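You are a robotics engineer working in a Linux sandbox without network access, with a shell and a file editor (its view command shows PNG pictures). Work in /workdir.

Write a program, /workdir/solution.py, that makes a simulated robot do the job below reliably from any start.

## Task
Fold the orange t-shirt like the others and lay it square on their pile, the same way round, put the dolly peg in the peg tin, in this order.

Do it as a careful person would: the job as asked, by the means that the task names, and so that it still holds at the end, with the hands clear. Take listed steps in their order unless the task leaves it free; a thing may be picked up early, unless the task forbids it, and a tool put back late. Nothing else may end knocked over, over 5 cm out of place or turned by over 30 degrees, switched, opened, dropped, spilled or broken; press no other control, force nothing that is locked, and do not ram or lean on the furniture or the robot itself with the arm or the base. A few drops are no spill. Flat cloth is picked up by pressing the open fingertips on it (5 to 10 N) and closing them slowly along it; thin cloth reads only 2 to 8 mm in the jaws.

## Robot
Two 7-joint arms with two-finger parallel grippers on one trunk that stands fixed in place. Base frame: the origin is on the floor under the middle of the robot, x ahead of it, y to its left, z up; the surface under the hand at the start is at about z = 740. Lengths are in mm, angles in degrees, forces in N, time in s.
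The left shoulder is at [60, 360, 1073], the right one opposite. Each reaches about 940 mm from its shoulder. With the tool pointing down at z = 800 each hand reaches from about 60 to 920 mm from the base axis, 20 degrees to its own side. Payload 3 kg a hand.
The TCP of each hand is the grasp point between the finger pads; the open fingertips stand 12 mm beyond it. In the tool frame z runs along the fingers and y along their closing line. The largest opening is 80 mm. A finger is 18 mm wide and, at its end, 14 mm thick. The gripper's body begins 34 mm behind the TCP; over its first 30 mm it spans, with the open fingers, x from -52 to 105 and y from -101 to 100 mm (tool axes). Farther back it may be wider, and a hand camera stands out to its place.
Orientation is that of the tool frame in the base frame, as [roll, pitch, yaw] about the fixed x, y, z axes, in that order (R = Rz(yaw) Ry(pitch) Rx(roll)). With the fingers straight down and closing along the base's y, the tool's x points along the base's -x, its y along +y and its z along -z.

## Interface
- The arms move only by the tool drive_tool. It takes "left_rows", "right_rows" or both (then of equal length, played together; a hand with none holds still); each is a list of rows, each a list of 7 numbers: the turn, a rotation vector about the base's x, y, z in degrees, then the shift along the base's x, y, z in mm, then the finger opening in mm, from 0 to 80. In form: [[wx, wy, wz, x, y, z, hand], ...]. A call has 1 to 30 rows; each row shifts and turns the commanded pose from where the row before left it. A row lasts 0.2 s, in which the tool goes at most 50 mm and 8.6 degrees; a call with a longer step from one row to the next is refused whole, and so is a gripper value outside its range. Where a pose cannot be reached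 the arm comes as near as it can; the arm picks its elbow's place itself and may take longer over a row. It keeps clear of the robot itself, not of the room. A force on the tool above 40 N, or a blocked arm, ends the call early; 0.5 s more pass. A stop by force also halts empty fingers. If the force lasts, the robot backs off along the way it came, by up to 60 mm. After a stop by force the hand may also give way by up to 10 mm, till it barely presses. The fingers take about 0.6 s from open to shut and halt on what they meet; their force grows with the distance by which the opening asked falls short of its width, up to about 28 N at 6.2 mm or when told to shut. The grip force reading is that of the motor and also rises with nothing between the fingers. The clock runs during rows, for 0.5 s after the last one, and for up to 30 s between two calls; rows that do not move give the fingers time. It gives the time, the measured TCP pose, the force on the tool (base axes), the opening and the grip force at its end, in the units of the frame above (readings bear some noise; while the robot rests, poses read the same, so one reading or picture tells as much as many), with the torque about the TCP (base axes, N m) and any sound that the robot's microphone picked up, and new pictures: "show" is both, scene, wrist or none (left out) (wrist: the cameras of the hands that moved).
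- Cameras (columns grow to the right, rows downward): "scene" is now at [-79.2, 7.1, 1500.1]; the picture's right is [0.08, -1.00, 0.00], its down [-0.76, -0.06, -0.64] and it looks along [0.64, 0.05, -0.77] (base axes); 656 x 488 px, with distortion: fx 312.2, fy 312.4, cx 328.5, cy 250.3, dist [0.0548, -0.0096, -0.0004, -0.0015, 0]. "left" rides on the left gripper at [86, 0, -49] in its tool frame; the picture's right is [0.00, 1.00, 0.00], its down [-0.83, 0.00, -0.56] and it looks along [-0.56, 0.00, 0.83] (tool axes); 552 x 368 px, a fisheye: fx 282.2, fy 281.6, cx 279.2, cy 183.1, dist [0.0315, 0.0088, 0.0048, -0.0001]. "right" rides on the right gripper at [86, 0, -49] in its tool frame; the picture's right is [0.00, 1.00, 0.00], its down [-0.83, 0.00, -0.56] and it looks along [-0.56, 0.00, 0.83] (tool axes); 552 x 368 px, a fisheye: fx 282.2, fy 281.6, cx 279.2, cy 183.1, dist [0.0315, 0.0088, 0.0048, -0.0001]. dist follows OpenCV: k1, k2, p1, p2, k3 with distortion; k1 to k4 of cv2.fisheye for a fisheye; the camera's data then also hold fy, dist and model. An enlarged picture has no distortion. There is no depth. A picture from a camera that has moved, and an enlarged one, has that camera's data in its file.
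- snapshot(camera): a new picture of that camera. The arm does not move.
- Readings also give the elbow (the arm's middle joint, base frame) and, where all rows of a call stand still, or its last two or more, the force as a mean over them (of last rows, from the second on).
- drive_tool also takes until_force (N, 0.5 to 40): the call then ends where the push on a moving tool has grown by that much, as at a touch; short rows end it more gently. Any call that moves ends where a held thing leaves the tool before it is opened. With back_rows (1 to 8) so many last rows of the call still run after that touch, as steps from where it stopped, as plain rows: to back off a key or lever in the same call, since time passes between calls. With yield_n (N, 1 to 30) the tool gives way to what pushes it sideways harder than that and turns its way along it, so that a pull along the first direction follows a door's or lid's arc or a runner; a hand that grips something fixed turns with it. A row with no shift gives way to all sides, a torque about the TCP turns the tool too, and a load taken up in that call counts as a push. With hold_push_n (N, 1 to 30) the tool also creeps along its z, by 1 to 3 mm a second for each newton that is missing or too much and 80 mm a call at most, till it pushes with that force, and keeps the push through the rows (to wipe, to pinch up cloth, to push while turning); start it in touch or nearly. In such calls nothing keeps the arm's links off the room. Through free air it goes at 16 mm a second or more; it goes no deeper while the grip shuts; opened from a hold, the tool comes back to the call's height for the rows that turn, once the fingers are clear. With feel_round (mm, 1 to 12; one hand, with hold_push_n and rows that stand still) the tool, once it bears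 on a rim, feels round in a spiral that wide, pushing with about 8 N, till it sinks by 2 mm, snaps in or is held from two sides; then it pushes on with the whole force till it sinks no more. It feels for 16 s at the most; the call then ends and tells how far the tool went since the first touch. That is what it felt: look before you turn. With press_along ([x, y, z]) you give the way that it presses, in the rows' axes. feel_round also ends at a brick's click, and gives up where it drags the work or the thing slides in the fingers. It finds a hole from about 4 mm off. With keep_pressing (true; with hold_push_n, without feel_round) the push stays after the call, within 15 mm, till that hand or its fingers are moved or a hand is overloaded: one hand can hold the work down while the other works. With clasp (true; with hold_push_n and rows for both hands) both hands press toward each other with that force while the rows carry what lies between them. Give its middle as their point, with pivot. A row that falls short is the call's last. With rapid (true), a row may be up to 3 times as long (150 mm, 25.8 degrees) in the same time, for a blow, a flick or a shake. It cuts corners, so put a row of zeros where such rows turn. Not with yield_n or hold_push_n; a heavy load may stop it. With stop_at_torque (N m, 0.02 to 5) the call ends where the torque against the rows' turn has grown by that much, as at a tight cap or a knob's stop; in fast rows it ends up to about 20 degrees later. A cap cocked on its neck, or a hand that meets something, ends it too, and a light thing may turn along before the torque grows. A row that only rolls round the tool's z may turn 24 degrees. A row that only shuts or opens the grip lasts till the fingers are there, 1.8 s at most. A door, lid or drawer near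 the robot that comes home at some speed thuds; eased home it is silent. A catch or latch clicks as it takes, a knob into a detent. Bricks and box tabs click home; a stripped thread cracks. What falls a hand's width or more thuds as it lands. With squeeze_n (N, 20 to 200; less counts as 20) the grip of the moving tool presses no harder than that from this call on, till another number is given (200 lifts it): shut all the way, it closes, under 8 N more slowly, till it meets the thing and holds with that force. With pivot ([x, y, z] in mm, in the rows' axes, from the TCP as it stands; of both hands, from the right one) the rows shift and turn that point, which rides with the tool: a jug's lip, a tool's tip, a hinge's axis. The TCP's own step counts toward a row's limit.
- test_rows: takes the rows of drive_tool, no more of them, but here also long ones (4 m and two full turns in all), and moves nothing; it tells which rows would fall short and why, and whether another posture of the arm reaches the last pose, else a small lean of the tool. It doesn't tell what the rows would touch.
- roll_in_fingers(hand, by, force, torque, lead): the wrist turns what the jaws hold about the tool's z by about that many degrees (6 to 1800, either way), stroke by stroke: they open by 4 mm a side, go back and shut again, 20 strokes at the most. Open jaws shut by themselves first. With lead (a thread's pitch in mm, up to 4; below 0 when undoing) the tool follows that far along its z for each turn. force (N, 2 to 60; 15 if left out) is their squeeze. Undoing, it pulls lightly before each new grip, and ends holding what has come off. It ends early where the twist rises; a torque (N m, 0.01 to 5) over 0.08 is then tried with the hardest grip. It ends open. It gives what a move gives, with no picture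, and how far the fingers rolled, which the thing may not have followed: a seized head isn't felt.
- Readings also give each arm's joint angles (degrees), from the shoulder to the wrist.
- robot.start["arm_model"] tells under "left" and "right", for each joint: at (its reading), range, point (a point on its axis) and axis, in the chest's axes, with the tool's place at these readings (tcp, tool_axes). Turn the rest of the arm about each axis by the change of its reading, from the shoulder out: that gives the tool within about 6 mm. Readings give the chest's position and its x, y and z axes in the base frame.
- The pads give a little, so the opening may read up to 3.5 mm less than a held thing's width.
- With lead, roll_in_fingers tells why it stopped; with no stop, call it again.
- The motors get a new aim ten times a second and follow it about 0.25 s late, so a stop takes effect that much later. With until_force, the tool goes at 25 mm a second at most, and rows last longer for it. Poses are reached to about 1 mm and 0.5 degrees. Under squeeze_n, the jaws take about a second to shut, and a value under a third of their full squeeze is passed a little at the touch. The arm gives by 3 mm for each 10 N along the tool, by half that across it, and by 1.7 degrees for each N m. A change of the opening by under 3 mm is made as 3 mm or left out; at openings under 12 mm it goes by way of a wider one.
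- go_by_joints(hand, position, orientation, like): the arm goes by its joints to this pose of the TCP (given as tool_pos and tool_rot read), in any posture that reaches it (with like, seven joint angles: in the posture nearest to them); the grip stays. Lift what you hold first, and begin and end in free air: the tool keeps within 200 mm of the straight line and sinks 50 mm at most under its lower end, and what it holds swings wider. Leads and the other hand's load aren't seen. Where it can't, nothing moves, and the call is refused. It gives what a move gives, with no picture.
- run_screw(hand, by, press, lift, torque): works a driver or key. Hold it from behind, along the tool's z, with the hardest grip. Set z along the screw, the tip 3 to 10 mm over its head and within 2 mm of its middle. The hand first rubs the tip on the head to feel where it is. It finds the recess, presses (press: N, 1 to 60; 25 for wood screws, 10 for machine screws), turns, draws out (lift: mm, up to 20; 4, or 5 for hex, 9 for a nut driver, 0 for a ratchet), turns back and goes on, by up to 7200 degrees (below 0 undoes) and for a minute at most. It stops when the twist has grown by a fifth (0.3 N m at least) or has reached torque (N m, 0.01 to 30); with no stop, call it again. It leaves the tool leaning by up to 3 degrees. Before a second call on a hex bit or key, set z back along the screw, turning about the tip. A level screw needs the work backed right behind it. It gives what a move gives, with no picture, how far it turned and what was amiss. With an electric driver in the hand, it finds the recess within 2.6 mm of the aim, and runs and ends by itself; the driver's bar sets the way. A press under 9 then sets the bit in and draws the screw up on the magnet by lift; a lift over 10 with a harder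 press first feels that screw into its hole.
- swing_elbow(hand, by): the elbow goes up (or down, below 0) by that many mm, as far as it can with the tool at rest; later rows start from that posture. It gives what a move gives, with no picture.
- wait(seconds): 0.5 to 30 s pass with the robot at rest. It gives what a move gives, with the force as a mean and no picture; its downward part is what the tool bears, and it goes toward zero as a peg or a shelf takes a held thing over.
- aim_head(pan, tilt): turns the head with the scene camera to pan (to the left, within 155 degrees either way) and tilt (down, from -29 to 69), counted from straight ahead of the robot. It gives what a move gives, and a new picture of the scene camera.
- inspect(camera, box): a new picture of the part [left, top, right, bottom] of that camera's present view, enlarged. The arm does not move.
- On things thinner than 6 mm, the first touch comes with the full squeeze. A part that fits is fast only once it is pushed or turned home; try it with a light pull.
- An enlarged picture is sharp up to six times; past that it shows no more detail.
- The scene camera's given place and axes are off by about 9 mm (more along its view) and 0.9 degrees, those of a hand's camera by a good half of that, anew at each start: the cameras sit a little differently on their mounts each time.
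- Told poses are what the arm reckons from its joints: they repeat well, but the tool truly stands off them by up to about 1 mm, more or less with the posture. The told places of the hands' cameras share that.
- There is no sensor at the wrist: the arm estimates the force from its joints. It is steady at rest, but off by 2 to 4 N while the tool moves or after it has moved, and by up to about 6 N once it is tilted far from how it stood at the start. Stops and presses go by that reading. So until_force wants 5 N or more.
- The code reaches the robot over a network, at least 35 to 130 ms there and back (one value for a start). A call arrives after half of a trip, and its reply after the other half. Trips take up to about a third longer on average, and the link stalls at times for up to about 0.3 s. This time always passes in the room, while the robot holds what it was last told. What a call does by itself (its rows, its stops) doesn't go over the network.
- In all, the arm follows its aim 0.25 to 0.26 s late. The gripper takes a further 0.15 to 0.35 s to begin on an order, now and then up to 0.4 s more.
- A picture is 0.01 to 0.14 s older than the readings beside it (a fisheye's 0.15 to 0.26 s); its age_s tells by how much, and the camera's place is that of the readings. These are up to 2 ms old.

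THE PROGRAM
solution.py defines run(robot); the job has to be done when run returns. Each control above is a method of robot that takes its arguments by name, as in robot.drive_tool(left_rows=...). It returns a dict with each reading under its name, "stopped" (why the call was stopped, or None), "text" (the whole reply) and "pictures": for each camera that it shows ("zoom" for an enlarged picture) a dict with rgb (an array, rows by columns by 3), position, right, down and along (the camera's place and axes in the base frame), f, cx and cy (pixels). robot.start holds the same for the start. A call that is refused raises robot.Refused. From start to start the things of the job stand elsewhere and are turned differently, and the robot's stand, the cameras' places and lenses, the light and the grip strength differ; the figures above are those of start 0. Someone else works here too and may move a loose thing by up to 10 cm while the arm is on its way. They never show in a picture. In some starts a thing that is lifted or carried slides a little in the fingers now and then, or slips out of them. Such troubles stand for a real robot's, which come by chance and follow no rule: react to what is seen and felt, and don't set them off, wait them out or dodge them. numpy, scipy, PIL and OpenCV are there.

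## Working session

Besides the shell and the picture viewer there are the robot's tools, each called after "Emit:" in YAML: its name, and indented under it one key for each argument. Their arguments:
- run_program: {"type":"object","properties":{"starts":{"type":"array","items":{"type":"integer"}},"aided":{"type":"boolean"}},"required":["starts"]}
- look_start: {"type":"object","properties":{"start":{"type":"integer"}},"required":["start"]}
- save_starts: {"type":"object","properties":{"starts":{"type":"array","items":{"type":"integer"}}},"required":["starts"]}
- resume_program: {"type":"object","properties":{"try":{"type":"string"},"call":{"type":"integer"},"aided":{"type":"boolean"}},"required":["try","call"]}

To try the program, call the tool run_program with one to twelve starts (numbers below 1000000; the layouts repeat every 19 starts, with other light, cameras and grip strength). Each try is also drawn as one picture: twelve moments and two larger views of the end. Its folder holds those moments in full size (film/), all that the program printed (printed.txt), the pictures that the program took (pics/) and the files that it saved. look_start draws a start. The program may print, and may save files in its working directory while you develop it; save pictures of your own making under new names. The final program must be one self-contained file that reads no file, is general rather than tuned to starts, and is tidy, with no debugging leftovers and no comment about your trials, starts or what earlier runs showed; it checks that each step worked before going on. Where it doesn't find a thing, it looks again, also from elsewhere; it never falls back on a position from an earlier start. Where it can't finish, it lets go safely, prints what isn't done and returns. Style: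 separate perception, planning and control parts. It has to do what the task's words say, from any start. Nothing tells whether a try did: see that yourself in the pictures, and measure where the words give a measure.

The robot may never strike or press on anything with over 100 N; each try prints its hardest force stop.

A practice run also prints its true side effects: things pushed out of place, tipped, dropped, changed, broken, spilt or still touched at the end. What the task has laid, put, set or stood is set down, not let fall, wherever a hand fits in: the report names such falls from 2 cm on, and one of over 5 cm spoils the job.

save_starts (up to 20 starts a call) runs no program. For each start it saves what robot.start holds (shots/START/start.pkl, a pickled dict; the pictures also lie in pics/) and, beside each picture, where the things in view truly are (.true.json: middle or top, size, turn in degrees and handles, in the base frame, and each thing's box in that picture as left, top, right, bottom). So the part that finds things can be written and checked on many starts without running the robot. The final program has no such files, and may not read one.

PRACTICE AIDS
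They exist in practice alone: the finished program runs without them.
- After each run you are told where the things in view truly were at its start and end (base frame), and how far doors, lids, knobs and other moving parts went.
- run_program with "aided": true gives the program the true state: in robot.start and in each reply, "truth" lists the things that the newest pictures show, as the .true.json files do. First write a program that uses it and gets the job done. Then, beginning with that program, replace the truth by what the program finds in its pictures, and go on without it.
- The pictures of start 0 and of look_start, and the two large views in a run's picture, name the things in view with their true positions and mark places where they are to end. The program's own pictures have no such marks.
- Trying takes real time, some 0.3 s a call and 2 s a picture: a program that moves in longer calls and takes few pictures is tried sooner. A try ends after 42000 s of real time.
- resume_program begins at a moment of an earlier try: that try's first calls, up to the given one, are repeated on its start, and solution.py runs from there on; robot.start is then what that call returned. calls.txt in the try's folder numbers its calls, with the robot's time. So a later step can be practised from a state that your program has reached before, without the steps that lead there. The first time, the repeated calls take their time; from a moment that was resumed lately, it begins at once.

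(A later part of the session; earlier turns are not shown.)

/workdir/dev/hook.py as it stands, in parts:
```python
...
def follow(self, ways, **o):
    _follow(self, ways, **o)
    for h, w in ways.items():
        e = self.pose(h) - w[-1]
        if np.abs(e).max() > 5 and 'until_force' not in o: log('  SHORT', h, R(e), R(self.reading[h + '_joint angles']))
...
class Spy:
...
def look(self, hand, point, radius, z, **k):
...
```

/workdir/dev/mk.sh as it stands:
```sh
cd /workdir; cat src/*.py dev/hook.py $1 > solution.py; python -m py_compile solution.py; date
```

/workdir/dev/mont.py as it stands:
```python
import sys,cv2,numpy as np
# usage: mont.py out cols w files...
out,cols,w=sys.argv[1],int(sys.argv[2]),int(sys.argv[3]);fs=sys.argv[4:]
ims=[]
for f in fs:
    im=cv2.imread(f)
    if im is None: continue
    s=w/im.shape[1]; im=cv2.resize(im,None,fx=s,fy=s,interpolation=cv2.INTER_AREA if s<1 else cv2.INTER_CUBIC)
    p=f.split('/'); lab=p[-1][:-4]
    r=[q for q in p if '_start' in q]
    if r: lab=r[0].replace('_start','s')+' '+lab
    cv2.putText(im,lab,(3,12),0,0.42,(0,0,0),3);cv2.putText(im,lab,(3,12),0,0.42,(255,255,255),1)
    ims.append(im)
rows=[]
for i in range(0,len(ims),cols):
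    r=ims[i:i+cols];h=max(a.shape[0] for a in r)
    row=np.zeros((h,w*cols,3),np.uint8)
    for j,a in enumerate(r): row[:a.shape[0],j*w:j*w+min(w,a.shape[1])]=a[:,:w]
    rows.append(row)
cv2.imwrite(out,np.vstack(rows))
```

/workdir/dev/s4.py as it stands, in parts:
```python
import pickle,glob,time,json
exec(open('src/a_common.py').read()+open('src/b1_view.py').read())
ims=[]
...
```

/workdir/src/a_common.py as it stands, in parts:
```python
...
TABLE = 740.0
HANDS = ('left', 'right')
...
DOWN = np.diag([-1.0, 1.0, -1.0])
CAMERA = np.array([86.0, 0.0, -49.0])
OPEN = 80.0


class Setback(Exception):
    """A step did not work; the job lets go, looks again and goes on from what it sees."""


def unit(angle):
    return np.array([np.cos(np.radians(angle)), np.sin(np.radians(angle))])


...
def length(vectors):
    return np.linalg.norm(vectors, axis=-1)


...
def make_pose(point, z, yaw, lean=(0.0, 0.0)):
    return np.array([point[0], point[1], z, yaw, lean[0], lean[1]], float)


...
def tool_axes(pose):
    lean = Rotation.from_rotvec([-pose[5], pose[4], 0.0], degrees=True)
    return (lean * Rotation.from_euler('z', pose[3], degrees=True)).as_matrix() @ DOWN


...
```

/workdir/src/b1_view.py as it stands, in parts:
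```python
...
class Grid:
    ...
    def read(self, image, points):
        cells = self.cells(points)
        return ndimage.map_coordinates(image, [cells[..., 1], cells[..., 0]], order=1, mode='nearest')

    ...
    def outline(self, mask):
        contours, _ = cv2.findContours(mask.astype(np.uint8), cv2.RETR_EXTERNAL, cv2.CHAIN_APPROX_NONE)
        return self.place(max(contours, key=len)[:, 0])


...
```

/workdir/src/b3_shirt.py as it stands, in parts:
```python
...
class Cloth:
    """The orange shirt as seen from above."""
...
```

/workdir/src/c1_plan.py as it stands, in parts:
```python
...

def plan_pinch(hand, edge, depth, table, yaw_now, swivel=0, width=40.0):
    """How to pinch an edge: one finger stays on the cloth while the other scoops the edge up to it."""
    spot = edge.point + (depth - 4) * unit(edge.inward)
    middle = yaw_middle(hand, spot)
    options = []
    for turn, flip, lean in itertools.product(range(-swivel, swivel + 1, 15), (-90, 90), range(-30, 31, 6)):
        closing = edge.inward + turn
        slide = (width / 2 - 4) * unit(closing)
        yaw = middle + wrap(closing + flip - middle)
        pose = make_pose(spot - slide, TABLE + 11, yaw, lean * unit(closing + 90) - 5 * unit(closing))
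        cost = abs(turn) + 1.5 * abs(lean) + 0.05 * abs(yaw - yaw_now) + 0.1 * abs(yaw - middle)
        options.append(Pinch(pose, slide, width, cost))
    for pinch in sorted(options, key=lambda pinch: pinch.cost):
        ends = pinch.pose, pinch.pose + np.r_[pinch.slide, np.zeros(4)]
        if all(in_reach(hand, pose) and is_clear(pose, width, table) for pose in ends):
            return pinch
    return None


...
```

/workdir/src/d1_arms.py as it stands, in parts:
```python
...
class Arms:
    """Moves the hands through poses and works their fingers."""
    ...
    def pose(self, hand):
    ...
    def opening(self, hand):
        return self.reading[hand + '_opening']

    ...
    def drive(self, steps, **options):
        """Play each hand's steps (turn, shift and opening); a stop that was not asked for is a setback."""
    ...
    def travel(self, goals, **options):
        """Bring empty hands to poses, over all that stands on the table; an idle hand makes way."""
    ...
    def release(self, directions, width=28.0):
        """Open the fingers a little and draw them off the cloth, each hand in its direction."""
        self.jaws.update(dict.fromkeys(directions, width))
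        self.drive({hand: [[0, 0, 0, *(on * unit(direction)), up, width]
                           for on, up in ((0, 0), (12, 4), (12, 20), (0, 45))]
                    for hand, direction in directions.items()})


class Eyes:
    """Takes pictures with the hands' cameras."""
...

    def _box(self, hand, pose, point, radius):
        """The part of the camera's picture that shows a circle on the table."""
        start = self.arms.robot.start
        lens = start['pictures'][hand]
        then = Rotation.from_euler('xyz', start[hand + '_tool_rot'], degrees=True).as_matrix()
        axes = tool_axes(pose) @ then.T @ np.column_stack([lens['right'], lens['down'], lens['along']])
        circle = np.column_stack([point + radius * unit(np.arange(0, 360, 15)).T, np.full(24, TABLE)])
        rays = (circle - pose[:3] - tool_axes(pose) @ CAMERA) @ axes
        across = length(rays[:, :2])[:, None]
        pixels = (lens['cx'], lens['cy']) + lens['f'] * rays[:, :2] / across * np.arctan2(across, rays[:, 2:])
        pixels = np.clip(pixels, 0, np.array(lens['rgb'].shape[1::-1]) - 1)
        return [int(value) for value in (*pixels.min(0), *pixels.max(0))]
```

```bash
cd /workdir && cat dev/base.py | head -150; grep -h "pinch" runs/020_start*/log.txt | grep -v travel | head -80
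```

```text
import time
import numpy as np
import cv2
from scipy.spatial.transform import Rotation as Rot

LOG = open('log.txt', 'w')
DOWN = np.array([[-1., 0, 0], [0, 1, 0], [0, 0, -1]])


def rot(axis, deg):
    return Rot.from_euler(axis, deg, degrees=True).as_matrix()


class Arms:
    def __init__(self, robot):
        self.robot = robot
        self.last = robot.start
        self.grip = {h: (80.0 if robot.start[h + '_opening'] > 70 else 0.0 if robot.start[h + '_opening'] < 15 else robot.start[h + '_opening']) for h in ('left', 'right')}
        self.t0 = time.time()

    def pos(self, h):
        return np.array(self.last[h + '_tool_pos'], float)

    def ori(self, h):
        return Rot.from_euler('xyz', self.last[h + '_tool_rot'], degrees=True).as_matrix()

    def log(self, tag=''):
        r = self.last
        print(tag, 't=%.1f real=%.0f' % (r['t'], time.time() - self.t0), (r['stopped'] or '')[:70], *[(h[0], r[h + '_tool_pos'], r[h + '_tool_rot'], r[h + '_contact_force'], r[h + '_opening'], r[h + '_gripper_force']) for h in ('left', 'right')], file=LOG, flush=True)

    def drive(self, **kw):
        self.last = self.robot.drive_tool(**kw)
        self.log()
        return self.last

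    def move(self, goals, step=45., turn=8., **kw):
        """goals: hand -> (pos, R, grip)"""
        n = 1
        d = {}
        for h, (p, R, g) in goals.items():
            dp = np.zeros(3) if p is None else np.array(p, float) - self.pos(h)
            dr = np.zeros(3) if R is None else Rot.from_matrix(R @ self.ori(h).T).as_rotvec(degrees=True)
            if g is not None:
                self.grip[h] = float(g)
            d[h] = (dr, dp)
            n = max(n, int(np.ceil(np.linalg.norm(dp) / step)), int(np.ceil(np.linalg.norm(dr) / turn)))
        left = n
        while left:
            k = min(left, 30)
            left -= k
            rows = {h + '_rows': [[*map(float, dr / n), *map(float, dp / n), self.grip[h]]] * k for h, (dr, dp) in d.items()}
            r = self.drive(**rows, **kw)
            if r['stopped']:
                break
        return r

    def truth(self, r):
        for t in r.get('truth', []) or []:
            if 'orange' in t['name'] or 'green t' in t['name']:
                print('TRUTH', *[(k, np.array(t[k]).astype(int).tolist() if k != 'lies_open' else t[k]) for k in ('centre', 'yaw', 'own_corners', 'neck', 'top_z', 'lies_open') if k in t], {k: v for k, v in t.items() if k not in ('centre', 'yaw', 'own_corners', 'neck', 'top_z', 'lies_open', 'name', 'box', 'size', 'tilt', 'foot_top_z')}, file=LOG, flush=True)


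def project(pic, pts):
    d = np.asarray(pts, float) - pic['position']
    x, y, z = d @ pic['right'], d @ pic['down'], d @ pic['along']
    model = pic.get('model')
    if model == 'fisheye':
        r = np.hypot(x, y) + 1e-9
        th = np.arctan2(r, z)
        k = pic['dist']
        s = th * (1 + k[0] * th**2 + k[1] * th**4 + k[2] * th**6 + k[3] * th**8) / r
        u, v = x * s, y * s
    else:
        z = np.maximum(z, 1e-3)
        u, v = x / z, y / z
        if model == 'radial':
            k1, k2, p1, p2, k3 = pic['dist']
            r2 = np.minimum(u * u + v * v, 4)
            s = 1 + k1 * r2 + k2 * r2**2 + k3 * r2**3
            u, v = u * s + 2 * p1 * u * v + p2 * (r2 + 2 * u * u), v * s + p1 * (r2 + 2 * v * v) + 2 * p2 * u * v
    return np.stack([pic['cx'] + pic['f'] * u, pic['cy'] + pic.get('fy', pic['f']) * v], -1)


def ortho(pic, c, half, z=745., res=1.):
    """row 0 = far (+x), col 0 = left (+y)"""
    n = int(2 * half / res)
    g = half - (np.arange(n) + .5) * res
    X, Y = np.meshgrid(c[0] + g, c[1] + g, indexing='ij')
    uv = project(pic, np.stack([X, Y, np.full_like(X, z)], -1)).astype(np.float32)
    return cv2.remap(np.ascontiguousarray(pic['rgb']), uv[..., 0], uv[..., 1], cv2.INTER_LINEAR), X, Y


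def orange(rgb):
    h = cv2.cvtColor(cv2.GaussianBlur(rgb, (0, 0), 1), cv2.COLOR_RGB2HSV)
    return (h[..., 0] >= 5) & (h[..., 0] <= 17) & (h[..., 1] > 100) & (h[..., 2] > 30)


def biggest(m):
    n, lab, st, _ = cv2.connectedComponentsWithStats(m.astype(np.uint8))
    return lab == 1 + np.argmax(st[1:, 4])


def zoom_at(robot, scene, pts):
    uv = project(scene, np.array(pts, float))
    lo, hi = np.maximum(uv.min(0), 0), np.minimum(uv.max(0), [655, 487])
    return robot.inspect(camera='scene', box=[int(lo[0]), int(lo[1]), int(hi[0]), int(hi[1])])


def aim(yaw=0, lean=0, toward=180):
    """tool down, turned by yaw, its top leaning by lean toward the azimuth"""
    a = np.radians(toward)
    return Rot.from_rotvec(np.radians(lean) * np.array([-np.sin(a), np.cos(a), 0])).as_matrix() @ rot('z', yaw) @ DOWN


class Lab(Arms):
    n = 0

    def look(self, c, h=480, half=300, left=(350, 480, 1000)):
        R = aim(0, 26, 0)
        cam = np.array([c[0], c[1], 745 + h])
        g = {'right': (cam - R @ [86, 0, -49], R, 80)}
        if left is not None:
            g['left'] = (left, DOWN, None)
        self.move(g)
        r = self.robot.inspect(camera='right', box=[110, 0, 448, 300])
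        self.truth(r)
        im, X, Y = ortho(r['pictures']['zoom'], c, half, res=half / 300)
        self.n += 1
        out = im[..., ::-1].copy()
        for v in range(-1000, 1000, 50):
            j = int((c[1] + half - v) * 300 / half); i = int((c[0] + half - v) * 300 / half)
            cv2.line(out, (j, 590), (j, 600), (0, 255, 255)); cv2.putText(out, str(v), (j - 14, 586), 0, .35, (0, 255, 255))
            cv2.line(out, (0, i), (10, i), (0, 255, 255)); cv2.putText(out, str(v), (12, i + 4), 0, .35, (0, 255, 255))
        cv2.imwrite('o%d.png' % self.n, out)
        t = [t for t in r['truth'] if 'orange' in t['name']][0]
        return np.array(t['own_corners'])[:, :2], np.array(t['neck'])[:2]

    def pinch(self, spots, w=45, z=756, push=7):
        self.move({h: ([p[0], p[1], 830], R, w) for h, (p, R) in spots.items()})
        self.move({h: ([p[0], p[1], z], R, w) for h, (p, R) in spots.items()}, step=30)
        self.drive(**{h + '_rows': [[0] * 6 + [w]] * 2 for h in spots}, hold_push_n=push)
        r = self.drive(**{h + '_rows': [[0] * 6 + [g] for g in (w * .66, w * .33, 0)] for h in spots}, hold_push_n=push, show='wrist')
        for h in spots:
            self.grip[h] = 0.

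    def path(self, ways, step=45., turn=8., **kw):
        """ways: hand -> list of (pos, R)"""
        rows = {h: [] for h in ways}
        cur = {h: (self.pos(h), self.ori(h)) for h in ways}
        for i in range(len(next(iter(ways.values())))):
t=54/230 take_tip.pinch.pinch r[451, 18, 754, 50, -4, 3] f[-2, 2, 7] w2.5 g28 
t=74/361 take_tip.pinch.pinch l[581, 47, 754, -22, 2, 5] f[1, 2, 8] w2.5 g28 
t=103/521 take_one_end.pinch.pinch l[509, -3, 755, -52, -4, -3] f[-1, 0, 4] w2.5 g28 r[668, -213, 754, -52, -4, -3] f[-2, 0, 6] w2.5 g24 
t=136/734 take_one_end.pinch.pinch l[391, 126, 755, -88, -5, -6] f[1, 2, 2] w4.4 g2 r[404, -133, 755, 92, -5, 0] f[-1, 0, 5] w7.2 g3 stopped in row 7 (right hand): the force on the tool passed its limit at 40 N (the readings are from after the
    self.arms.pinch(pinches)
  File "solution.py", line 892, in pinch
    _pinch(self, pinches, **k)
  File "solution.py", line 635, in pinch
    self.drive({hand: [[0.0] * 6 + [pinch.width]] * 3
                + [[0, 0, 0, *pinch.slide / 5, 0, pinch.width * left / 5] for left in (4, 3, 2, 1, 0)]
                for hand, pinch in pinches.items()}, hold_push_n=7)
t=55/212 take_tip.pinch.pinch r[538, -5, 754, 63, -5, 2] f[-3, 1, 8] w2.4 g29 
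t=76/351 take_tip.pinch.pinch l[660, 53, 754, -9, 1, 5] f[-1, 2, 7] w2.4 g36 
t=104/502 take_one_end.pinch.pinch l[603, -24, 754, -47, -4, -3] f[-1, 0, 7] w2.4 g36 r[786, -222, 754, -48, -4, -3] f[-3, -2, 8] w2.9 g30 
t=135/682 take_one_end.pinch.pinch l[493, 93, 754, -85, -5, 0] f[-1, -1, 4] w2.9 g36 r[526, -176, 755, 95, -5, 0] f[-3, -1, 5] w2.6 g27 
t=162/836 take_tip.pinch.pinch r[636, -229, 756, 41, 12, 4] f[2, -2, 6] w2.4 g37 
t=183/955 take_tip.pinch.pinch l[629, -16, 755, 3, 0, 5] f[3, 2, 5] w2.4 g32 
t=54/220 take_tip.pinch.pinch r[445, -168, 754, 82, -5, 1] f[-1, 0, 5] w2.2 g40 
t=74/356 take_tip.pinch.pinch l[560, -116, 754, -173, -1, 5] f[0, 2, 5] w3.0 g40 
t=105/508 take_one_end.pinch.pinch l[538, -215, 754, -40, -3, -4] f[-1, 0, 5] w2.6 g30 r[738, -387, 754, -70, -5, -2] f[0, -1, 5] w4.1 g11 
t=137/675 take_one_end.pinch.pinch l[399, -82, 755, -82, -5, 0] f[1, 0, 2] w16.3 g0 r[453, -316, 754, 97, -4, -1] f[1, -1, 1] w16.3 g0 stopped in row 6 (right hand): the force on the tool passed its limit at 42 N (the readings are from after the
    self.arms.pinch(pinches)
  File "solution.py", line 892, in pinch
    _pinch(self, pinches, **k)
  File "solution.py", line 635, in pinch
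    self.drive({hand: [[0.0] * 6 + [pinch.width]] * 3
                + [[0, 0, 0, *pinch.slide / 5, 0, pinch.width * left / 5] for left in (4, 3, 2, 1, 0)]
                for hand, pinch in pinches.items()}, hold_push_n=7)
t=56/228 take_tip.pinch.pinch r[531, 29, 754, 55, -4, 3] f[-1, 1, 7] w2.9 g25 
t=76/372 take_tip.pinch.pinch l[670, 69, 754, -2, 0, 5] f[2, 2, 6] w2.9 g25 
t=104/521 take_one_end.pinch.pinch l[601, -13, 754, -55, -4, -3] f[0, -1, 5] w2.5 g25 r[756, -229, 754, -54, -4, -3] f[0, -2, 6] w2.7 g25 
t=132/688 take_one_end.pinch.pinch l[496, 140, 755, -90, -5, 0] f[0, 0, 4] w4.4 g3 r[515, -117, 755, 90, -5, 0] f[-1, 0, 8] w2.5 g25 
t=159/832 take_one_end.pinch.pinch l[491, 109, 754, -89, -5, 0] f[-3, 1, 6] w3.0 g22 r[491, -136, 754, 91, -5, 0] f[-2, 0, 10] w2.5 g16 
t=54/222 take_tip.pinch.pinch r[435, -284, 754, 75, -5, 1] f[-2, 0, 8] w2.3 g28 
t=74/374 take_tip.pinch.pinch l[537, -215, 754, -168, -1, 5] f[0, 1, 7] w2.6 g32 
t=102/529 take_one_end.pinch.pinch l[530, -323, 756, -223, -21, 13] f[-1, -2, 5] w2.5 g24 r[757, -441, 754, 137, -4, -3] f[-2, -1, 6] w3.1 g32 
t=130/718 take_one_end.pinch.pinch l[390, -210, 753, -68, -5, -2] f[-1, 0, 5] w3.2 g31 r[506, -420, 753, 112, -5, -2] f[-2, 1, 5] w2.3 g32 
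t=159/866 take_one_end.pinch.pinch l[375, -270, 755, -64, -5, -2] f[-1, -2, 6] w2.9 g31 r[466, -470, 754, 116, -4, -2] f[-2, -1, 4] w2.9 g32 
t=55/210 take_tip.pinch.pinch r[379, -353, 754, 75, -5, 1] f[-1, 1, 1] w14.4 g0 stopped in row 6 (right hand): the force on the tool passed its limit at 48 N (the readings are from after the
    self.arms.pinch({hand: pinch}, thickness=2)
  File "solution.py", line 892, in pinch
    _pinch(self, pinches, **k)
  File "solution.py", line 635, in pinch
    self.drive({hand: [[0.0] * 6 + [pinch.width]] * 3
                + [[0, 0, 0, *pinch.slide / 5, 0, pinch.width * left / 5] for left in (4, 3, 2, 1, 0)]
                for hand, pinch in pinches.items()}, hold_push_n=7)
t=53/221 take_tip.pinch.pinch r[468, -32, 754, 91, -5, 0] f[-1, 2, 4] w2.4 g25 
t=72/349 take_tip.pinch.pinch l[572, 65, 754, -2, 0, 5] f[1, 2, 5] w2.5 g30 
t=98/480 take_one_end.pinch.pinch l[485, -4, 754, -44, -4, -3] f[-1, -1, 6] w2.5 g18 r[671, -186, 754, 136, -4, -4] f[0, 0, 6] w2.5 g24 
t=123/640 take_one_end.pinch.pinch l[390, 94, 754, -78, -5, -1] f[-1, 0, 7] w3.2 g30 r[461, -154, 755, 102, -5, -1] f[-1, 1, 8] w2.2 g30 
t=149/792 take_one_end.pinch.pinch l[746, 129, 755, -82, 6, -5] f[2, 0, 5] w2.7 g21 r[776, -137, 754, 97, 6, -5] f[2, 2, 5] w2.7 g25 
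t=54/236 take_tip.pinch.pinch r[412, 73, 755, 81, -5, 1] f[-1, 2, 8] w2.7 g19 
t=74/363 take_tip.pinch.pinch l[495, 145, 756, -146, -3, 4] f[-2, 3, 7] w3.0 g21 
t=99/524 take_tip.pinch.pinch r[626, -129, 757, 59, 10, 8] f[1, 0, 7] w6.5 g4 
t=120/741 take_tip.pinch.pinch l[576, 132, 755, -13, 1, 5] f[1, 4, 6] w2.4 g25 
t=150/902 take_tip.pinch.pinch r[633, -132, 757, -57, -4, -3] f[-1, -1, 5] w5.4 g5 
t=170/1043 take_tip.pinch.pinch l[581, 116, 754, -34, 3, 4] f[1, 3, 4] w2.7 g25 
t=198/1139 take_one_end.pinch.pinch l[442, 123, 754, -54, -4, -3] f[-2, 1, 6] w2.7 g25 r[588, -89, 754, 127, -4, -3] f[-1, -1, 5] w2.4 g23 
```

```bash
cd /workdir && cat > dev/t3.py <<'EOF'
def run(robot):
    A = Arms(Spy(robot))
    for name, push, up, n, slide, lean, opt in (('pos3', 6, 0, 5, 16, 3, {}), ('pos5', 6, 0, 5, 16, 5, {}), ('up3', 6, 1.5, 5, 16, 3, {}), ('hold', 5, 0, 5, 16, 3, dict(hold_push_n=4)), ('free', 0, 0, 5, 16, 3, {}), ('sq', 6, 0, 5, 16, 3, dict(squeeze_n=30)), ('sqhold', 6, 0, 5, 16, 3, dict(squeeze_n=30, hold_push_n=6))):
        res = []
        for x, y, yaw in ((375, -353, 75), (447, -316, 97), (400, -200, 92), (380, -250, 80), (420, -300, 100)):
            c = yaw - 90
            A.jaws['right'] = 40.
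            A.travel({'right': make_pose((x, y), 757 if push else 754.5, yaw, -lean * unit(c))})
            try:
                if push: A.drive({'right': [[0.] * 6 + [40]] * 3}, hold_push_n=push)
                a = '%.1f/%.0f' % (A.reading['right_tool_pos'][2], A.reading['right_contact_force'][2])
                A.drive({'right': [[0, 0, 0, 0, 0, up, 40]] * (up > 0) + [[0, 0, 0, *(slide * unit(c) / n), 0, 40 * (n - 1 - i) / n] for i in range(n)]}, **opt)
                res.append(a + '>%.1f/%.0f' % (A.reading['right_tool_pos'][2], A.reading['right_contact_force'][2]))
            except Setback as e:
                res.append('STOP' + str(e).split('limit at')[-1][:4])
        print(name, *res)
EOF
sh dev/mk.sh dev/t3.py
```

```text
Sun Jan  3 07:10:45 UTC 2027
```

Emit:
run_program:
  starts: [4,15]

```text
start 4: the program ran to its end; ended at 194 s after 100 calls; force stops 21, the hardest at 71 N; side effects: none; picture: runs/022_start4/film.png
truly, at the start (base frame, mm): orange t-shirt middle [424.0, 53.0, 770.0], its own corners (two of the hem, then the upper outer ends) [[396.0, 70.0, 746.0], [385.0, 47.0, 746.0], [434.0, -37.0, 745.0], [335.0, 131.0, 745.0]], the middle of its top edge [441.0, 99.0, 745.0], 25% lying open; dolly peg middle [650.0, -79.0, 748.0], turned -1.0 degrees; peg tin top [698.0, -649.0, 744.0], turned -93.0 degrees; shallow laundry basket middle [411.0, 41.0, 765.0], turned -91.0 degrees; peg tin middle [698.0, -649.0, 755.0], turned -93.0 degrees; blue two-by-two brick middle [433.0, 251.0, 752.0], turned 87.0 degrees; folded green t-shirt middle [401.0, -739.0, 771.0], turned -87.0 degrees; folded red t-shirt middle [412.0, -734.0, 750.0], turned -89.0 degrees; yellow two-by-two brick middle [316.0, 219.0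, 752.0], turned 94.0 degrees
truly, at the end (base frame, mm): orange t-shirt middle [424.0, 53.0, 770.0], its own corners (two of the hem, then the upper outer ends) [[396.0, 70.0, 746.0], [385.0, 47.0, 746.0], [434.0, -37.0, 745.0], [335.0, 131.0, 745.0]], the middle of its top edge [441.0, 99.0, 745.0], 25% lying open; dolly peg middle [650.0, -79.0, 748.0], turned -1.0 degrees; peg tin top [698.0, -649.0, 744.0], turned -93.0 degrees; grey base plate middle [401.0, 527.0, 745.0], turned 90.0 degrees; shallow laundry basket middle [411.0, 41.0, 765.0], turned -91.0 degrees; yellow two-by-two brick middle [314.0, 370.0, 752.0], turned 86.0 degrees; yellow two-by-two brick middle [376.0, 371.0, 752.0], turned -92.0 degrees; black two-by-two brick middle [432.0, 373.0, 752.0], turned 94.0 degrees; blue two-by-four brick middle [314.0, 296.0, 752.0], turned -91.0 degrees; folded red t-shirt middle [412.0, -734.0, 750.0], turned -89.0 degrees; folded green t-shirt middle [401.0, -739.0, 771.0], turned -87.0 degrees; peg tin middle [698.0, -649.0, 755.0], turned -93.0 degrees; red two-by-four brick middle [496.0, 354.0, 752.0], turned 91.0 degrees; clear blue two-by-two brick middle [436.0, 314.0, 752.0], turned -94.0 degrees
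pos3 STOP 43  STOP 47  STOP 55  STOP 52  STOP 40 
pos5 STOP 45  STOP 71  STOP 40  STOP 53  STOP 50 
up3 STOP 45  754.3/2>755.5/-0 STOP 40  754.6/2>755.8/-2 STOP 48 
hold 754.0/15>756.4/-2 754.4/8>754.5/-0 STOP 48  754.1/8>753.8/-1 754.1/7>753.4/-1
free 754.6/-0>754.4/1 755.2/-0>754.7/1 754.4/-1>754.5/-1 754.6/1>754.3/-0 754.9/-0>754.6/-1
sq STOP 57  STOP 44  STOP 46  STOP 53  STOP 61 
sqhold 754.0/13>754.9/-2 STOP 41  754.1/8>753.5/-0 754.1/10>755.8/-1 STOP 45

start 15: the program ran to its end; ended at 186 s after 100 calls; force stops 19, the hardest at 68 N; side effects: none; picture: runs/022_start15/film.png
truly, at the start (base frame, mm): orange t-shirt middle [542.0, 176.0, 770.0], its own corners (two of the hem, then the upper outer ends) [[513.0, 193.0, 746.0], [503.0, 169.0, 746.0], [554.0, 87.0, 745.0], [450.0, 251.0, 745.0]], the middle of its top edge [558.0, 222.0, 745.0], 25% lying open; dolly peg middle [736.0, 169.0, 748.0], turned 68.0 degrees; peg tin top [693.0, -548.0, 744.0], turned -60.0 degrees; shallow laundry basket middle [529.0, 164.0, 765.0], turned -89.0 degrees; blue two-by-two brick middle [483.0, 401.0, 752.0], turned 87.0 degrees; yellow two-by-two brick middle [366.0, 370.0, 752.0], turned 94.0 degrees; clear blue two-by-two brick middle [486.0, 464.0, 752.0], turned -94.0 degrees; blue two-by-four brick middle [364.0, 446.0, 752.0], turned -91.0 degrees
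truly, at the end (base frame, mm): orange t-shirt middle [542.0, 176.0, 770.0], its own corners (two of the hem, then the upper outer ends) [[513.0, 193.0, 746.0], [503.0, 169.0, 746.0], [554.0, 87.0, 745.0], [450.0, 251.0, 745.0]], the middle of its top edge [558.0, 222.0, 745.0], 25% lying open; dolly peg middle [736.0, 169.0, 748.0], turned 68.0 degrees; peg tin top [693.0, -548.0, 744.0], turned -60.0 degrees; yellow two-by-two brick middle [364.0, 521.0, 752.0], turned 86.0 degrees; folded red t-shirt middle [449.0, -620.0, 750.0], turned -91.0 degrees; folded green t-shirt middle [439.0, -624.0, 771.0], turned -89.0 degrees; yellow two-by-two brick middle [426.0, 521.0, 752.0], turned -92.0 degrees; grey base plate middle [451.0, 677.0, 745.0], turned 90.0 degrees; blue two-by-four brick middle [364.0, 446.0, 752.0], turned -91.0 degrees; black two-by-two brick middle [482.0, 523.0, 752.0], turned 94.0 degrees; peg tin middle [693.0, -548.0, 755.0], turned -60.0 degrees; clear blue two-by-two brick middle [486.0, 464.0, 752.0], turned -94.0 degrees; yellow two-by-two brick middle [366.0, 370.0, 752.0], turned 94.0 degrees; red two-by-four brick middle [545.0, 504.0, 752.0], turned 91.0 degrees; blue two-by-two brick middle [483.0, 401.0, 752.0], turned 87.0 degrees
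pos3 STOP 66  STOP 63  STOP 47  STOP 57  STOP 56 
pos5 STOP 42  STOP 57  STOP 60  STOP 52  STOP 48 
up3 STOP 68  753.9/7>753.4/0 753.6/8>752.5/0 753.8/9>753.7/-0 753.7/6>753.8/-1
hold 754.6/0>752.7/2 753.6/11>754.7/0 753.6/5>753.9/-2 754.1/5>752.9/7 STOP 55 
free 754.9/-0>754.8/-1 755.0/-0>755.2/-1 754.6/-0>754.0/-0 754.6/0>754.3/-0 755.3/1>755.2/-1
sq STOP 43  STOP 53  STOP 50  STOP 55  STOP 62 
sqhold STOP 54  753.7/7>752.7/-3 754.1/11>754.6/-1 753.6/11>753.8/-2 STOP 45
```

```bash
cd /workdir && grep -E "MOUNTS|LOOK|LANE|FIT" runs/020_start0/log.txt; cat dev/rows.py; python dev/rows.py 020 500 3 6 0; cat dev/mk.sh
```

```text
MOUNTS {'left': [-1.911, 5.806, -4.221, -0.223, -0.076, -0.145], 'right': [0.136, -3.942, 0.506, 0.248, 0.16, -0.056]} {'left': [-0.312, 0.044], 'right': [-0.232, 0.036]}
  LANE [330, -30] 0.0
LOOK 1 call 7 [[449, 379, 746], [436, 357, 746], [477, 269, 745], [394, 445, 745]] [497, 403, 745] 0.25 818.0
LOOK 2 call 14 [[592, 44, 748], [529, 46, 742], [434, 21, 741], [563, 54, 741]] [583, -75, 742] 0.31 807.0
  LANE [330, -30] 0.0
LOOK 3 call 20 [[590, 73, 745], [502, -107, 755], [475, -355, 926], [509, -21, 741]] [485, -261, 753] 0.33 939.0
LOOK 4 call 28 [[752, 235, 756], [558, 13, 757], [747, -271, 761], [468, 93, 746]] [555, -149, 742] 0.64 773.0
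  LANE [330, -30] 3.0
  FIT False [ 653.5 -235.9   96.2    0.9    0.8    0.  1000. ] 0.93 0.84 misfit 0.396 area 94076.0 print False
  FIT True [ 876.2  115.7  217.7    1.     1.   140.1 -116.5] 0.97 0.99 misfit 0.040 area 94076.0 print False
LOOK 5 call 36 [[382, 134, 742], [404, -136, 742], [703, -177, 749], [700, 156, 741]] [805, -28, 751] 0.9 775.0
  LANE [330, -40] 3.0
  FIT False [ 381.7  -18.9    1.9    1.     1.     0.  1000. ] 0.99 0.96 misfit 0.049 area 135195.0 print True
  FIT True [380.7 -21.3   2.2   1.    1.   93.7 177.2] 0.99 0.97 misfit 0.044 area 135195.0 print True
LOOK 6 call 40 [[389, 136, 741], [392, -151, 742], [702, -177, 749], [700, 156, 741]] [804, -28, 751] 0.9 774.0
  LANE [350, -70] 0.0
import sys,glob,cv2,numpy as np
# rows.py run width first last [starts]
run,w,a,b=sys.argv[1],int(sys.argv[2]),int(sys.argv[3]),int(sys.argv[4])
ds=sorted(glob.glob(f'runs/{run}_*'),key=lambda s:int(s.split('start')[1]))
if sys.argv[5:]: ds=[f'runs/{run}_start{s}' for s in sys.argv[5:]]
rows=[]
for d in ds:
    fs=sorted(glob.glob(d+'/o*.jpg')); fs=fs[a-1:b] if a>0 else fs[a:]
    row=np.zeros((w,w*(b-a+1 if a>0 else -a),3),np.uint8)
    for j,f in enumerate(fs):
        im=cv2.imread(f); n=len(im)//12; im=cv2.resize(im[n:-n,n:-n],(w,w),interpolation=cv2.INTER_AREA)
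        lab=d.split('start')[1]+':'+f[-6:-4]
        cv2.putText(im,lab,(3,12),0,0.42,(0,0,0),3);cv2.putText(im,lab,(3,12),0,0.42,(255,255,255),1)
        row[:,j*w:j*w+w]=im
    rows.append(row)
cv2.imwrite('pics/a.png',np.vstack(rows))
cd /workdir; cat src/*.py dev/hook.py $1 > solution.py; python -m py_compile solution.py; date
```

View /workdir/pics/a.png

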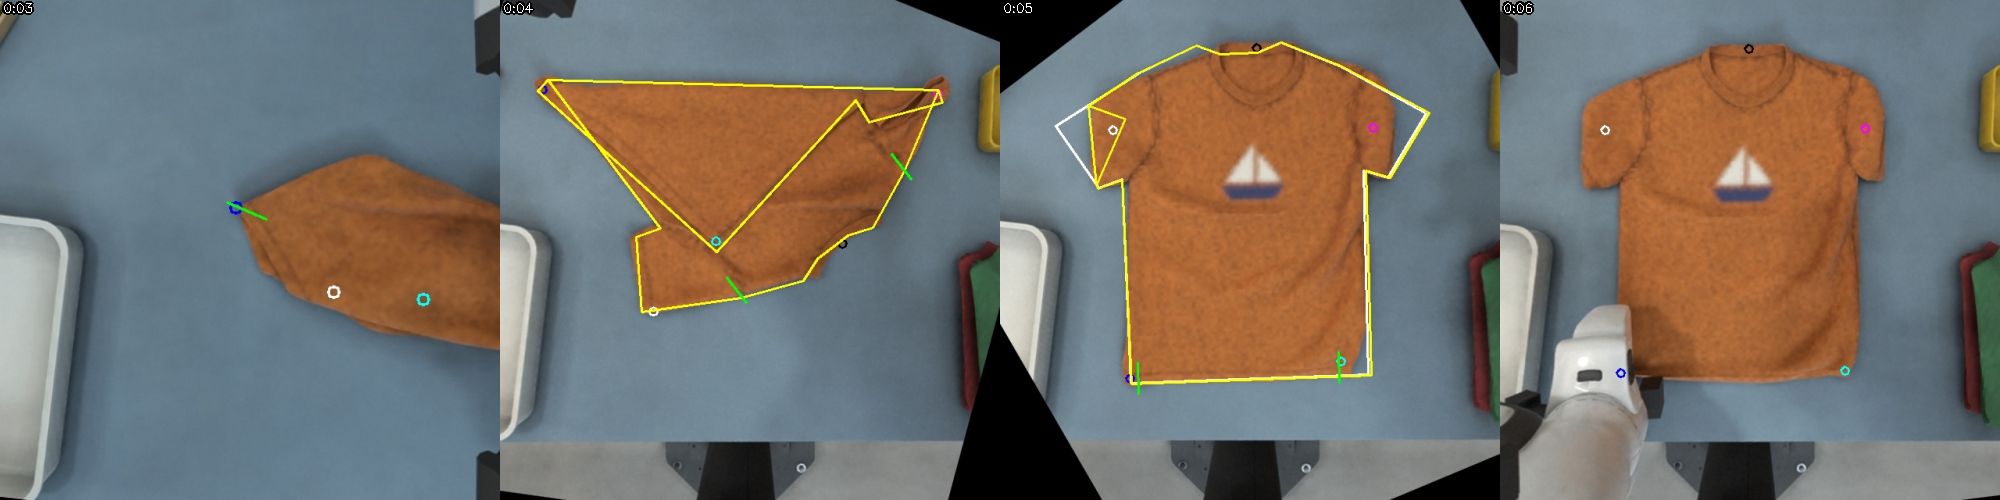

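```bash
cd /workdir && cat >> dev/hook.py <<'EOF'
def resumed(robot, run):
    import re, ast
    arms = Arms(Spy(robot)); eyes = Eyes(arms)
    arms.jaws = {h: 0.0 if arms.opening(h) < 15 else arms.opening(h) if arms.opening(h) < 75 else OPEN for h in HANDS}
    eyes.mounts = {h: np.array(v) for h, v in run[0].items()}; eyes.table_tints = {h: np.array(v) for h, v in run[1].items()}
    return arms, eyes
CAL0 = ({'left': [-1.911, 5.806, -4.221, -0.223, -0.076, -0.145], 'right': [0.136, -3.942, 0.506, 0.248, 0.16, -0.056]}, {'left': [-0.312, 0.044], 'right': [-0.232, 0.036]})
EOF
cat > dev/t3.py <<'EOF'
def run(robot):
    A, E = resumed(robot, CAL0)
    i = 0
    for lean, depth, y in ((0, 26, -100), (0, 48, 100), (1.5, 26, -20), (0, 26, 55), (1.5, 48, -60), (0, 34, 15), (1.5, 34, 120)):
        cloth = Cloth(E.look('right', np.array([450., 0]), 200, 744, height=330))
        o = cloth.outline[np.abs(cloth.outline[:, 1] - y) < 3]
        x = o[:, 0].min()
        A.jaws['right'] = 40.
        A.travel({'right': make_pose((x + depth - 20, y), 758, 90, (-lean, 0))})
        try:
            A.jaws['right'] = 0.
            A.drive({'right': [[0.] * 6 + [40]] * 4 + [[0, 0, 0, 16 / 5, 0, 0, 8 * k] for k in (4, 3, 2, 1, 0)]}, hold_push_n=7)
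            print(lean, depth, A.reading['right_tool_pos'], A.reading['right_contact_force'], A.opening('right'))
            p = A.pose('right')
            A.follow({'right': [p + (5, 0, 35, 0, 0, 0)]}, rest=1, show='wrist')
            i += 1; cv2.imwrite('w%d.jpg' % i, A.reading['pictures']['right']['rgb'][..., ::-1])
            A.follow({'right': [p + (-5, 0, 6, 0, 0, 0)]})
        except Setback as e:
            print(lean, depth, e)
        A.release({'right': 180})
    E.look('right', np.array([450., 0]), 200, 744, height=330)
EOF
sh dev/mk.sh dev/t3.py
```

```text
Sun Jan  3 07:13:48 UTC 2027
```

Emit:
resume_program:
  try: "020_start0"
  call: 36
  aided: true

```text
start 0: the program crashed; ended at 128 s after 1 calls; force stops 0; side effects: none; picture: runs/023_start0/film.png
truly, at the start (base frame, mm): orange t-shirt middle [475.0, 360.0, 770.0], its own corners (two of the hem, then the upper outer ends) [[449.0, 379.0, 746.0], [436.0, 357.0, 746.0], [477.0, 269.0, 745.0], [394.0, 445.0, 745.0]], the middle of its top edge [497.0, 403.0, 745.0], 25% lying open; dolly peg middle [739.0, 318.0, 748.0], turned -33.0 degrees; peg tin top [719.0, -389.0, 744.0], turned -93.0 degrees; shallow laundry basket middle [461.0, 349.0, 765.0], turned -97.0 degrees; yellow two-by-two brick middle [366.0, 569.0, 752.0], turned 94.0 degrees; blue two-by-two brick middle [483.0, 601.0, 752.0], turned 87.0 degrees; blue two-by-four brick middle [364.0, 646.0, 752.0], turned -91.0 degrees; clear blue two-by-two brick middle [486.0, 664.0, 752.0], turned -94.0 degrees; yellow two-by-two brick middle [426.0, 721.0, 752.0], turned -92.0 degrees; yellow two-by-two brick middle [364.0, 720.0, 752.0], turned 86.0 degrees; black two-by-two brick middle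 [482.0, 723.0, 752.0], turned 94.0 degrees; red two-by-four brick middle [546.0, 704.0, 752.0], turned 91.0 degrees
truly, at the end (base frame, mm): orange t-shirt middle [606.0, -18.0, 746.0], its own corners (two of the hem, then the upper outer ends) [[382.0, 134.0, 742.0], [404.0, -136.0, 742.0], [703.0, -177.0, 749.0], [700.0, 156.0, 741.0]], the middle of its top edge [805.0, -28.0, 751.0], 90% lying open; dolly peg middle [739.0, 318.0, 748.0], turned -33.0 degrees; peg tin top [719.0, -389.0, 744.0], turned -93.0 degrees; blue two-by-four brick middle [364.0, 646.0, 752.0], turned -91.0 degrees; yellow two-by-two brick middle [366.0, 569.0, 752.0], turned 94.0 degrees; yellow two-by-two brick middle [364.0, 720.0, 752.0], turned 86.0 degrees; yellow two-by-two brick middle [426.0, 721.0, 752.0], turned -92.0 degrees; blue two-by-two brick middle [483.0, 601.0, 752.0], turned 87.0 degrees; clear blue two-by-two brick middle [486.0, 664.0, 752.0], turned -94.0 degrees; black two-by-two brick middle [482.0, 723.0, 752.0], turned 94.0 degrees; red two-by-four brick middle [546.0, 704.0, 752.0], turned 91.0 degrees; folded green t-shirt middle [442.0, -390.0, 771.0], turned -88.0 degrees; folded red t-shirt middle [452.0, -385.0, 750.0], turned -90.0 degrees; grey base plate middle [451.0, 877.0, 745.0], turned 90.0 degrees; shallow laundry basket middle [461.0, 349.0, 765.0], turned -97.0 degrees
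Traceback (most recent call last):
  File "solution.py", line 918, in run
    cloth = Cloth(E.look('right', np.array([450., 0]), 200, 744, height=330))
                  ~~~~~~^^^^^^^^^^^^^^^^^^^^^^^^^^^^^^^^^^^^^^^^^^^^^^^^^^^^
  File "solution.py", line 869, in look
    s = _look(self, hand, point, radius, z, **k)
  File "solution.py", line 681, in look
    picture = self.arms.robot.inspect(camera=hand, box=self._box(hand, pose, point, radius))['pictures']['zoom']
                                                       ~~~~~~~~~^^^^^^^^^^^^^^^^^^^^^^^^^^^
  File "solution.py", line 688, in _box
    lens = start['pictures'][hand]
           ~~~~~~~~~~~~~~~~~^^^^^^
KeyError: 'right'
```

```bash
cd /workdir && python - <<'EOF'
import re
p='src/d1_arms.py'; s=open(p).read()
i=s.index("    def _box(")
s=s[:i].rstrip()+"\n\n\n"
s=s.replace("box=self._box(hand, pose, point, radius))","box=picture_box(pose, point, radius))")
open(p,'w').write(s)
p='src/c1_plan.py'; s=open(p).read()
s=s.replace('''def plan_pinch(''','''def picture_box(pose, point, radius):
    """The part of the hand camera's picture that shows a circle on the table."""
    circle = np.column_stack([point + radius * unit(np.arange(0, 360, 15)).T, np.full(24, TABLE)])
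    rays = ((circle - pose[:3]) @ tool_axes(pose) - CAMERA) @ CAMERA_AXES.T
    across = length(rays[:, :2])[:, None]
    pixels = PICTURE_SIZE / 2 + FOCAL_LENGTH * rays[:, :2] / across * np.arctan2(across, rays[:, 2:])
    pixels = np.clip(pixels, 0, PICTURE_SIZE - 1)
    return [int(value) for value in (*pixels.min(0), *pixels.max(0))]


def plan_pinch(''',1)
open(p,'w').write(s)
p='src/a_common.py'; s=open(p).read()
s=s.replace('''CAMERA = np.array([86.0, 0.0, -49.0])
OPEN = 80.0
''','''OPEN = 80.0
# The hands' cameras: place and axes in the tool frame, and their pictures in pixels.
CAMERA = np.array([86.0, 0.0, -49.0])
CAMERA_AXES = np.array([[0.0, 1.0, 0.0], [-0.83, 0.0, -0.56], [-0.56, 0.0, 0.83]])
PICTURE_SIZE, FOCAL_LENGTH = np.array([552, 368]), 282.0
''')
open(p,'w').write(s)
EOF
sh dev/mk.sh dev/t3.py
```

```text
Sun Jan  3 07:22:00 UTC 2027
```

Emit:
resume_program:
  try: "020_start0"
  call: 36
  aided: true

```text
start 0: the program ran to its end; ended at 211 s after 51 calls; force stops 0; side effects: none; picture: runs/024_start0/film.png
truly, at the start (base frame, mm): orange t-shirt middle [475.0, 360.0, 770.0], its own corners (two of the hem, then the upper outer ends) [[449.0, 379.0, 746.0], [436.0, 357.0, 746.0], [477.0, 269.0, 745.0], [394.0, 445.0, 745.0]], the middle of its top edge [497.0, 403.0, 745.0], 25% lying open; dolly peg middle [739.0, 318.0, 748.0], turned -33.0 degrees; peg tin top [719.0, -389.0, 744.0], turned -93.0 degrees; shallow laundry basket middle [461.0, 349.0, 765.0], turned -97.0 degrees; yellow two-by-two brick middle [366.0, 569.0, 752.0], turned 94.0 degrees; blue two-by-two brick middle [483.0, 601.0, 752.0], turned 87.0 degrees; blue two-by-four brick middle [364.0, 646.0, 752.0], turned -91.0 degrees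; clear blue two-by-two brick middle [486.0, 664.0, 752.0], turned -94.0 degrees; yellow two-by-two brick middle [426.0, 721.0, 752.0], turned -92.0 degrees; yellow two-by-two brick middle [364.0, 720.0, 752.0], turned 86.0 degrees; black two-by-two brick middle [482.0, 723.0, 752.0], turned 94.0 degrees; red two-by-four brick middle [546.0, 704.0, 752.0], turned 91.0 degrees
truly, at the end (base frame, mm): orange t-shirt middle [598.0, -14.0, 746.0], its own corners (two of the hem, then the upper outer ends) [[379.0, 132.0, 745.0], [402.0, -114.0, 742.0], [700.0, -177.0, 749.0], [698.0, 157.0, 741.0]], the middle of its top edge [798.0, -26.0, 751.0], 86% lying open; dolly peg middle [739.0, 318.0, 748.0], turned -33.0 degrees; peg tin top [719.0, -389.0, 744.0], turned -93.0 degrees; blue two-by-four brick middle [364.0, 646.0, 752.0], turned -91.0 degrees; yellow two-by-two brick middle [366.0, 569.0, 752.0], turned 94.0 degrees; yellow two-by-two brick middle [364.0, 720.0, 752.0], turned 86.0 degrees; yellow two-by-two brick middle [426.0, 721.0, 752.0], turned -92.0 degrees; blue two-by-two brick middle [483.0, 601.0, 752.0], turned 87.0 degrees; clear blue two-by-two brick middle [486.0, 664.0, 752.0], turned -94.0 degrees; black two-by-two brick middle [482.0, 723.0, 752.0], turned 94.0 degrees; shallow laundry basket middle [461.0, 349.0, 765.0], turned -97.0 degrees; red two-by-four brick middle [546.0, 704.0, 752.0], turned 91.0 degrees; grey base plate middle [451.0, 877.0, 745.0], turned 90.0 degrees
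0 26 [404.8, -98.4, 756.2] [-4.1, 0.1, 5.7] 2.3
0 48 [420.8, 101.4, 755.0] [-2.4, -0.2, 8.7] 4.2
1.5 26 [410.5, -19.5, 754.4] [-3.1, -0.9, 7.3] 6.8
0 26 [402.6, 56.5, 754.6] [-3.8, -0.2, 8.0] 2.9
1.5 48 [424.0, -59.3, 755.1] [-1.9, -1.4, 5.6] 4.6
0 34 [414.1, 16.7, 754.8] [-2.7, 0.3, 6.8] 3.6
1.5 34 [402.5, 121.0, 754.5] [-4.1, -0.5, 8.6] 3.0
```

```bash
cd /workdir && python - <<'EOF'
import cv2,numpy as np
ims=[cv2.resize(cv2.imread(f'runs/024_start0/w{i}.jpg')[190:368,140:420],None,fx=1.6,fy=1.6) for i in range(1,8)]
o=cv2.imread('runs/024_start0/o08.jpg')[130:400,30:450]
ims.append(cv2.resize(o,ims[0].shape[1::-1]))
cv2.imwrite('pics/a.png',np.vstack([np.hstack(ims[:4]),np.hstack(ims[4:])]))
EOF
```

```text
(no output)
```

View /workdir/pics/a.png

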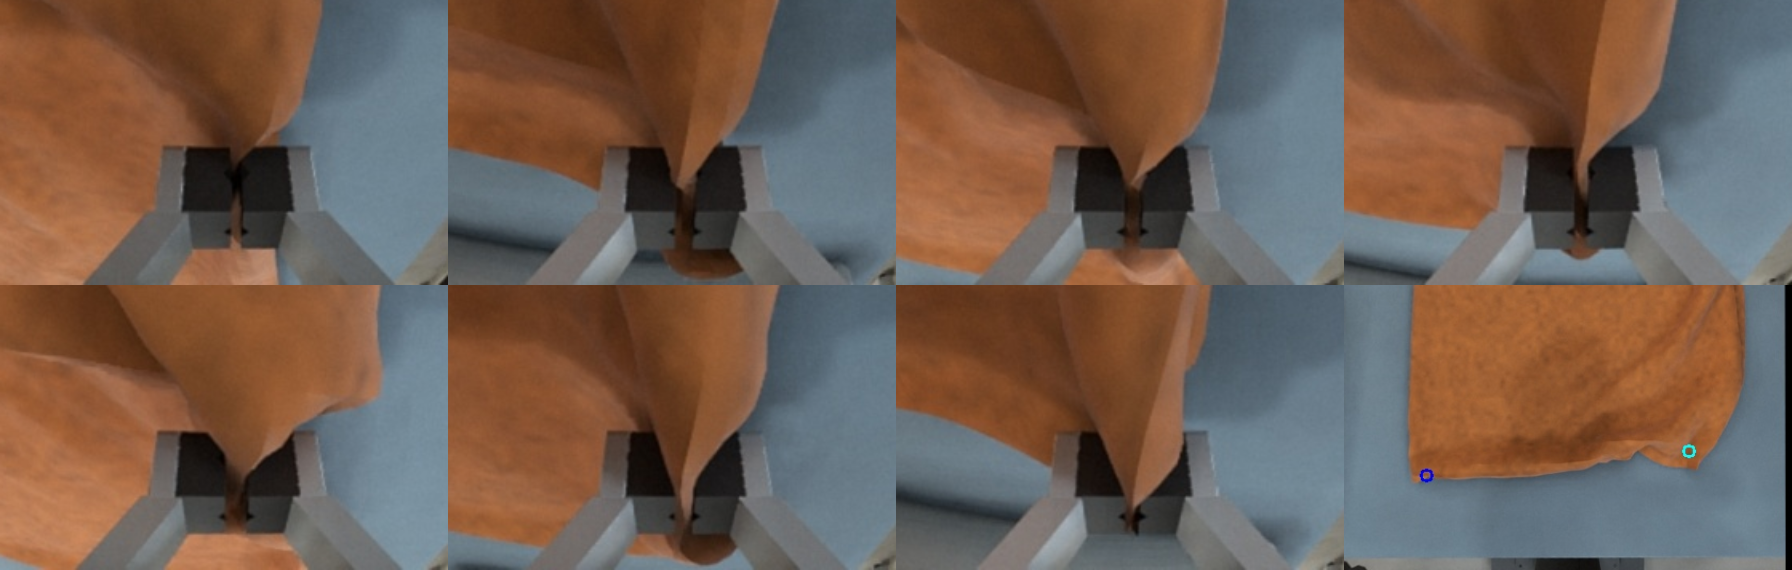

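```bash
cd /workdir && python dev/mont.py pics/a.png 4 480 runs/020_start{10,15,2,3,8}/o05.jpg runs/020_start9/o09.jpg runs/020_start{2,8}/o06.jpg; grep -h "LOOK 5" runs/020_start{10,15,2,3,8}/log.txt;  grep -h "LANE" runs/020_start*/log.txt | awk '{printf "%s %s %s; ", $2,$3,$4}'
```

```text
LOOK 5 call 36 [[474, 106, 742], [505, -181, 742], [803, -213, 742], [778, 154, 741]] [909, -12, 745] 0.9 768.0
LOOK 5 call 36 [[397, -76, 745], [476, -320, 742], [702, -364, 749], [699, 18, 741]] [733, -202, 752] 0.79 783.0
LOOK 5 call 36 [[473, 148, 744], [509, -129, 742], [781, -194, 753], [795, 156, 741]] [899, -7, 750] 0.89 771.0
LOOK 5 call 36 [[370, -213, 744], [517, -422, 742], [762, -426, 748], [652, -88, 741]] [712, -245, 752] 0.77 778.0
LOOK 5 call 36 [[369, 96, 742], [456, -167, 742], [745, -186, 744], [663, 177, 741]] [763, 5, 752] 0.84 779.0
[330, -30] 0.0; [330, -30] 0.0; [330, -30] 3.0; [330, -40] 3.0; [350, -70] 0.0; [430, -60] 6.0; [430, -60] 6.0; [430, -60] 6.0; [430, -60] 6.0; [430, -60] 6.0; [430, -60] 6.0; [340, -230] 12.0; [340, -240] 12.0; [340, -230] 9.0; [340, -230] 9.0; [390, -350] 24.0; [420, -10] 0.0; [420, -10] 0.0; [420, -10] 0.0; [420, -10] 0.0; [420, -10] 0.0; [420, -10] 0.0; [350, -370] 24.0; [350, -390] 24.0; [350, -390] 24.0; [350, -390] 24.0; [350, -390] 24.0; [350, -400] 24.0; [290, -420] 18.0; [290, -420] 18.0; [290, -420] 18.0; [350, -60] 9.0; [350, -60] 9.0; [340, -60] 9.0; [350, -60] 9.0; [350, -60] 9.0; [330, -50] 3.0; [290, 80] -3.0; [290, 80] -3.0; [290, 80] -3.0; [290, 80] 0.0; [290, 80] -3.0; [290, 80] -3.0; 
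```

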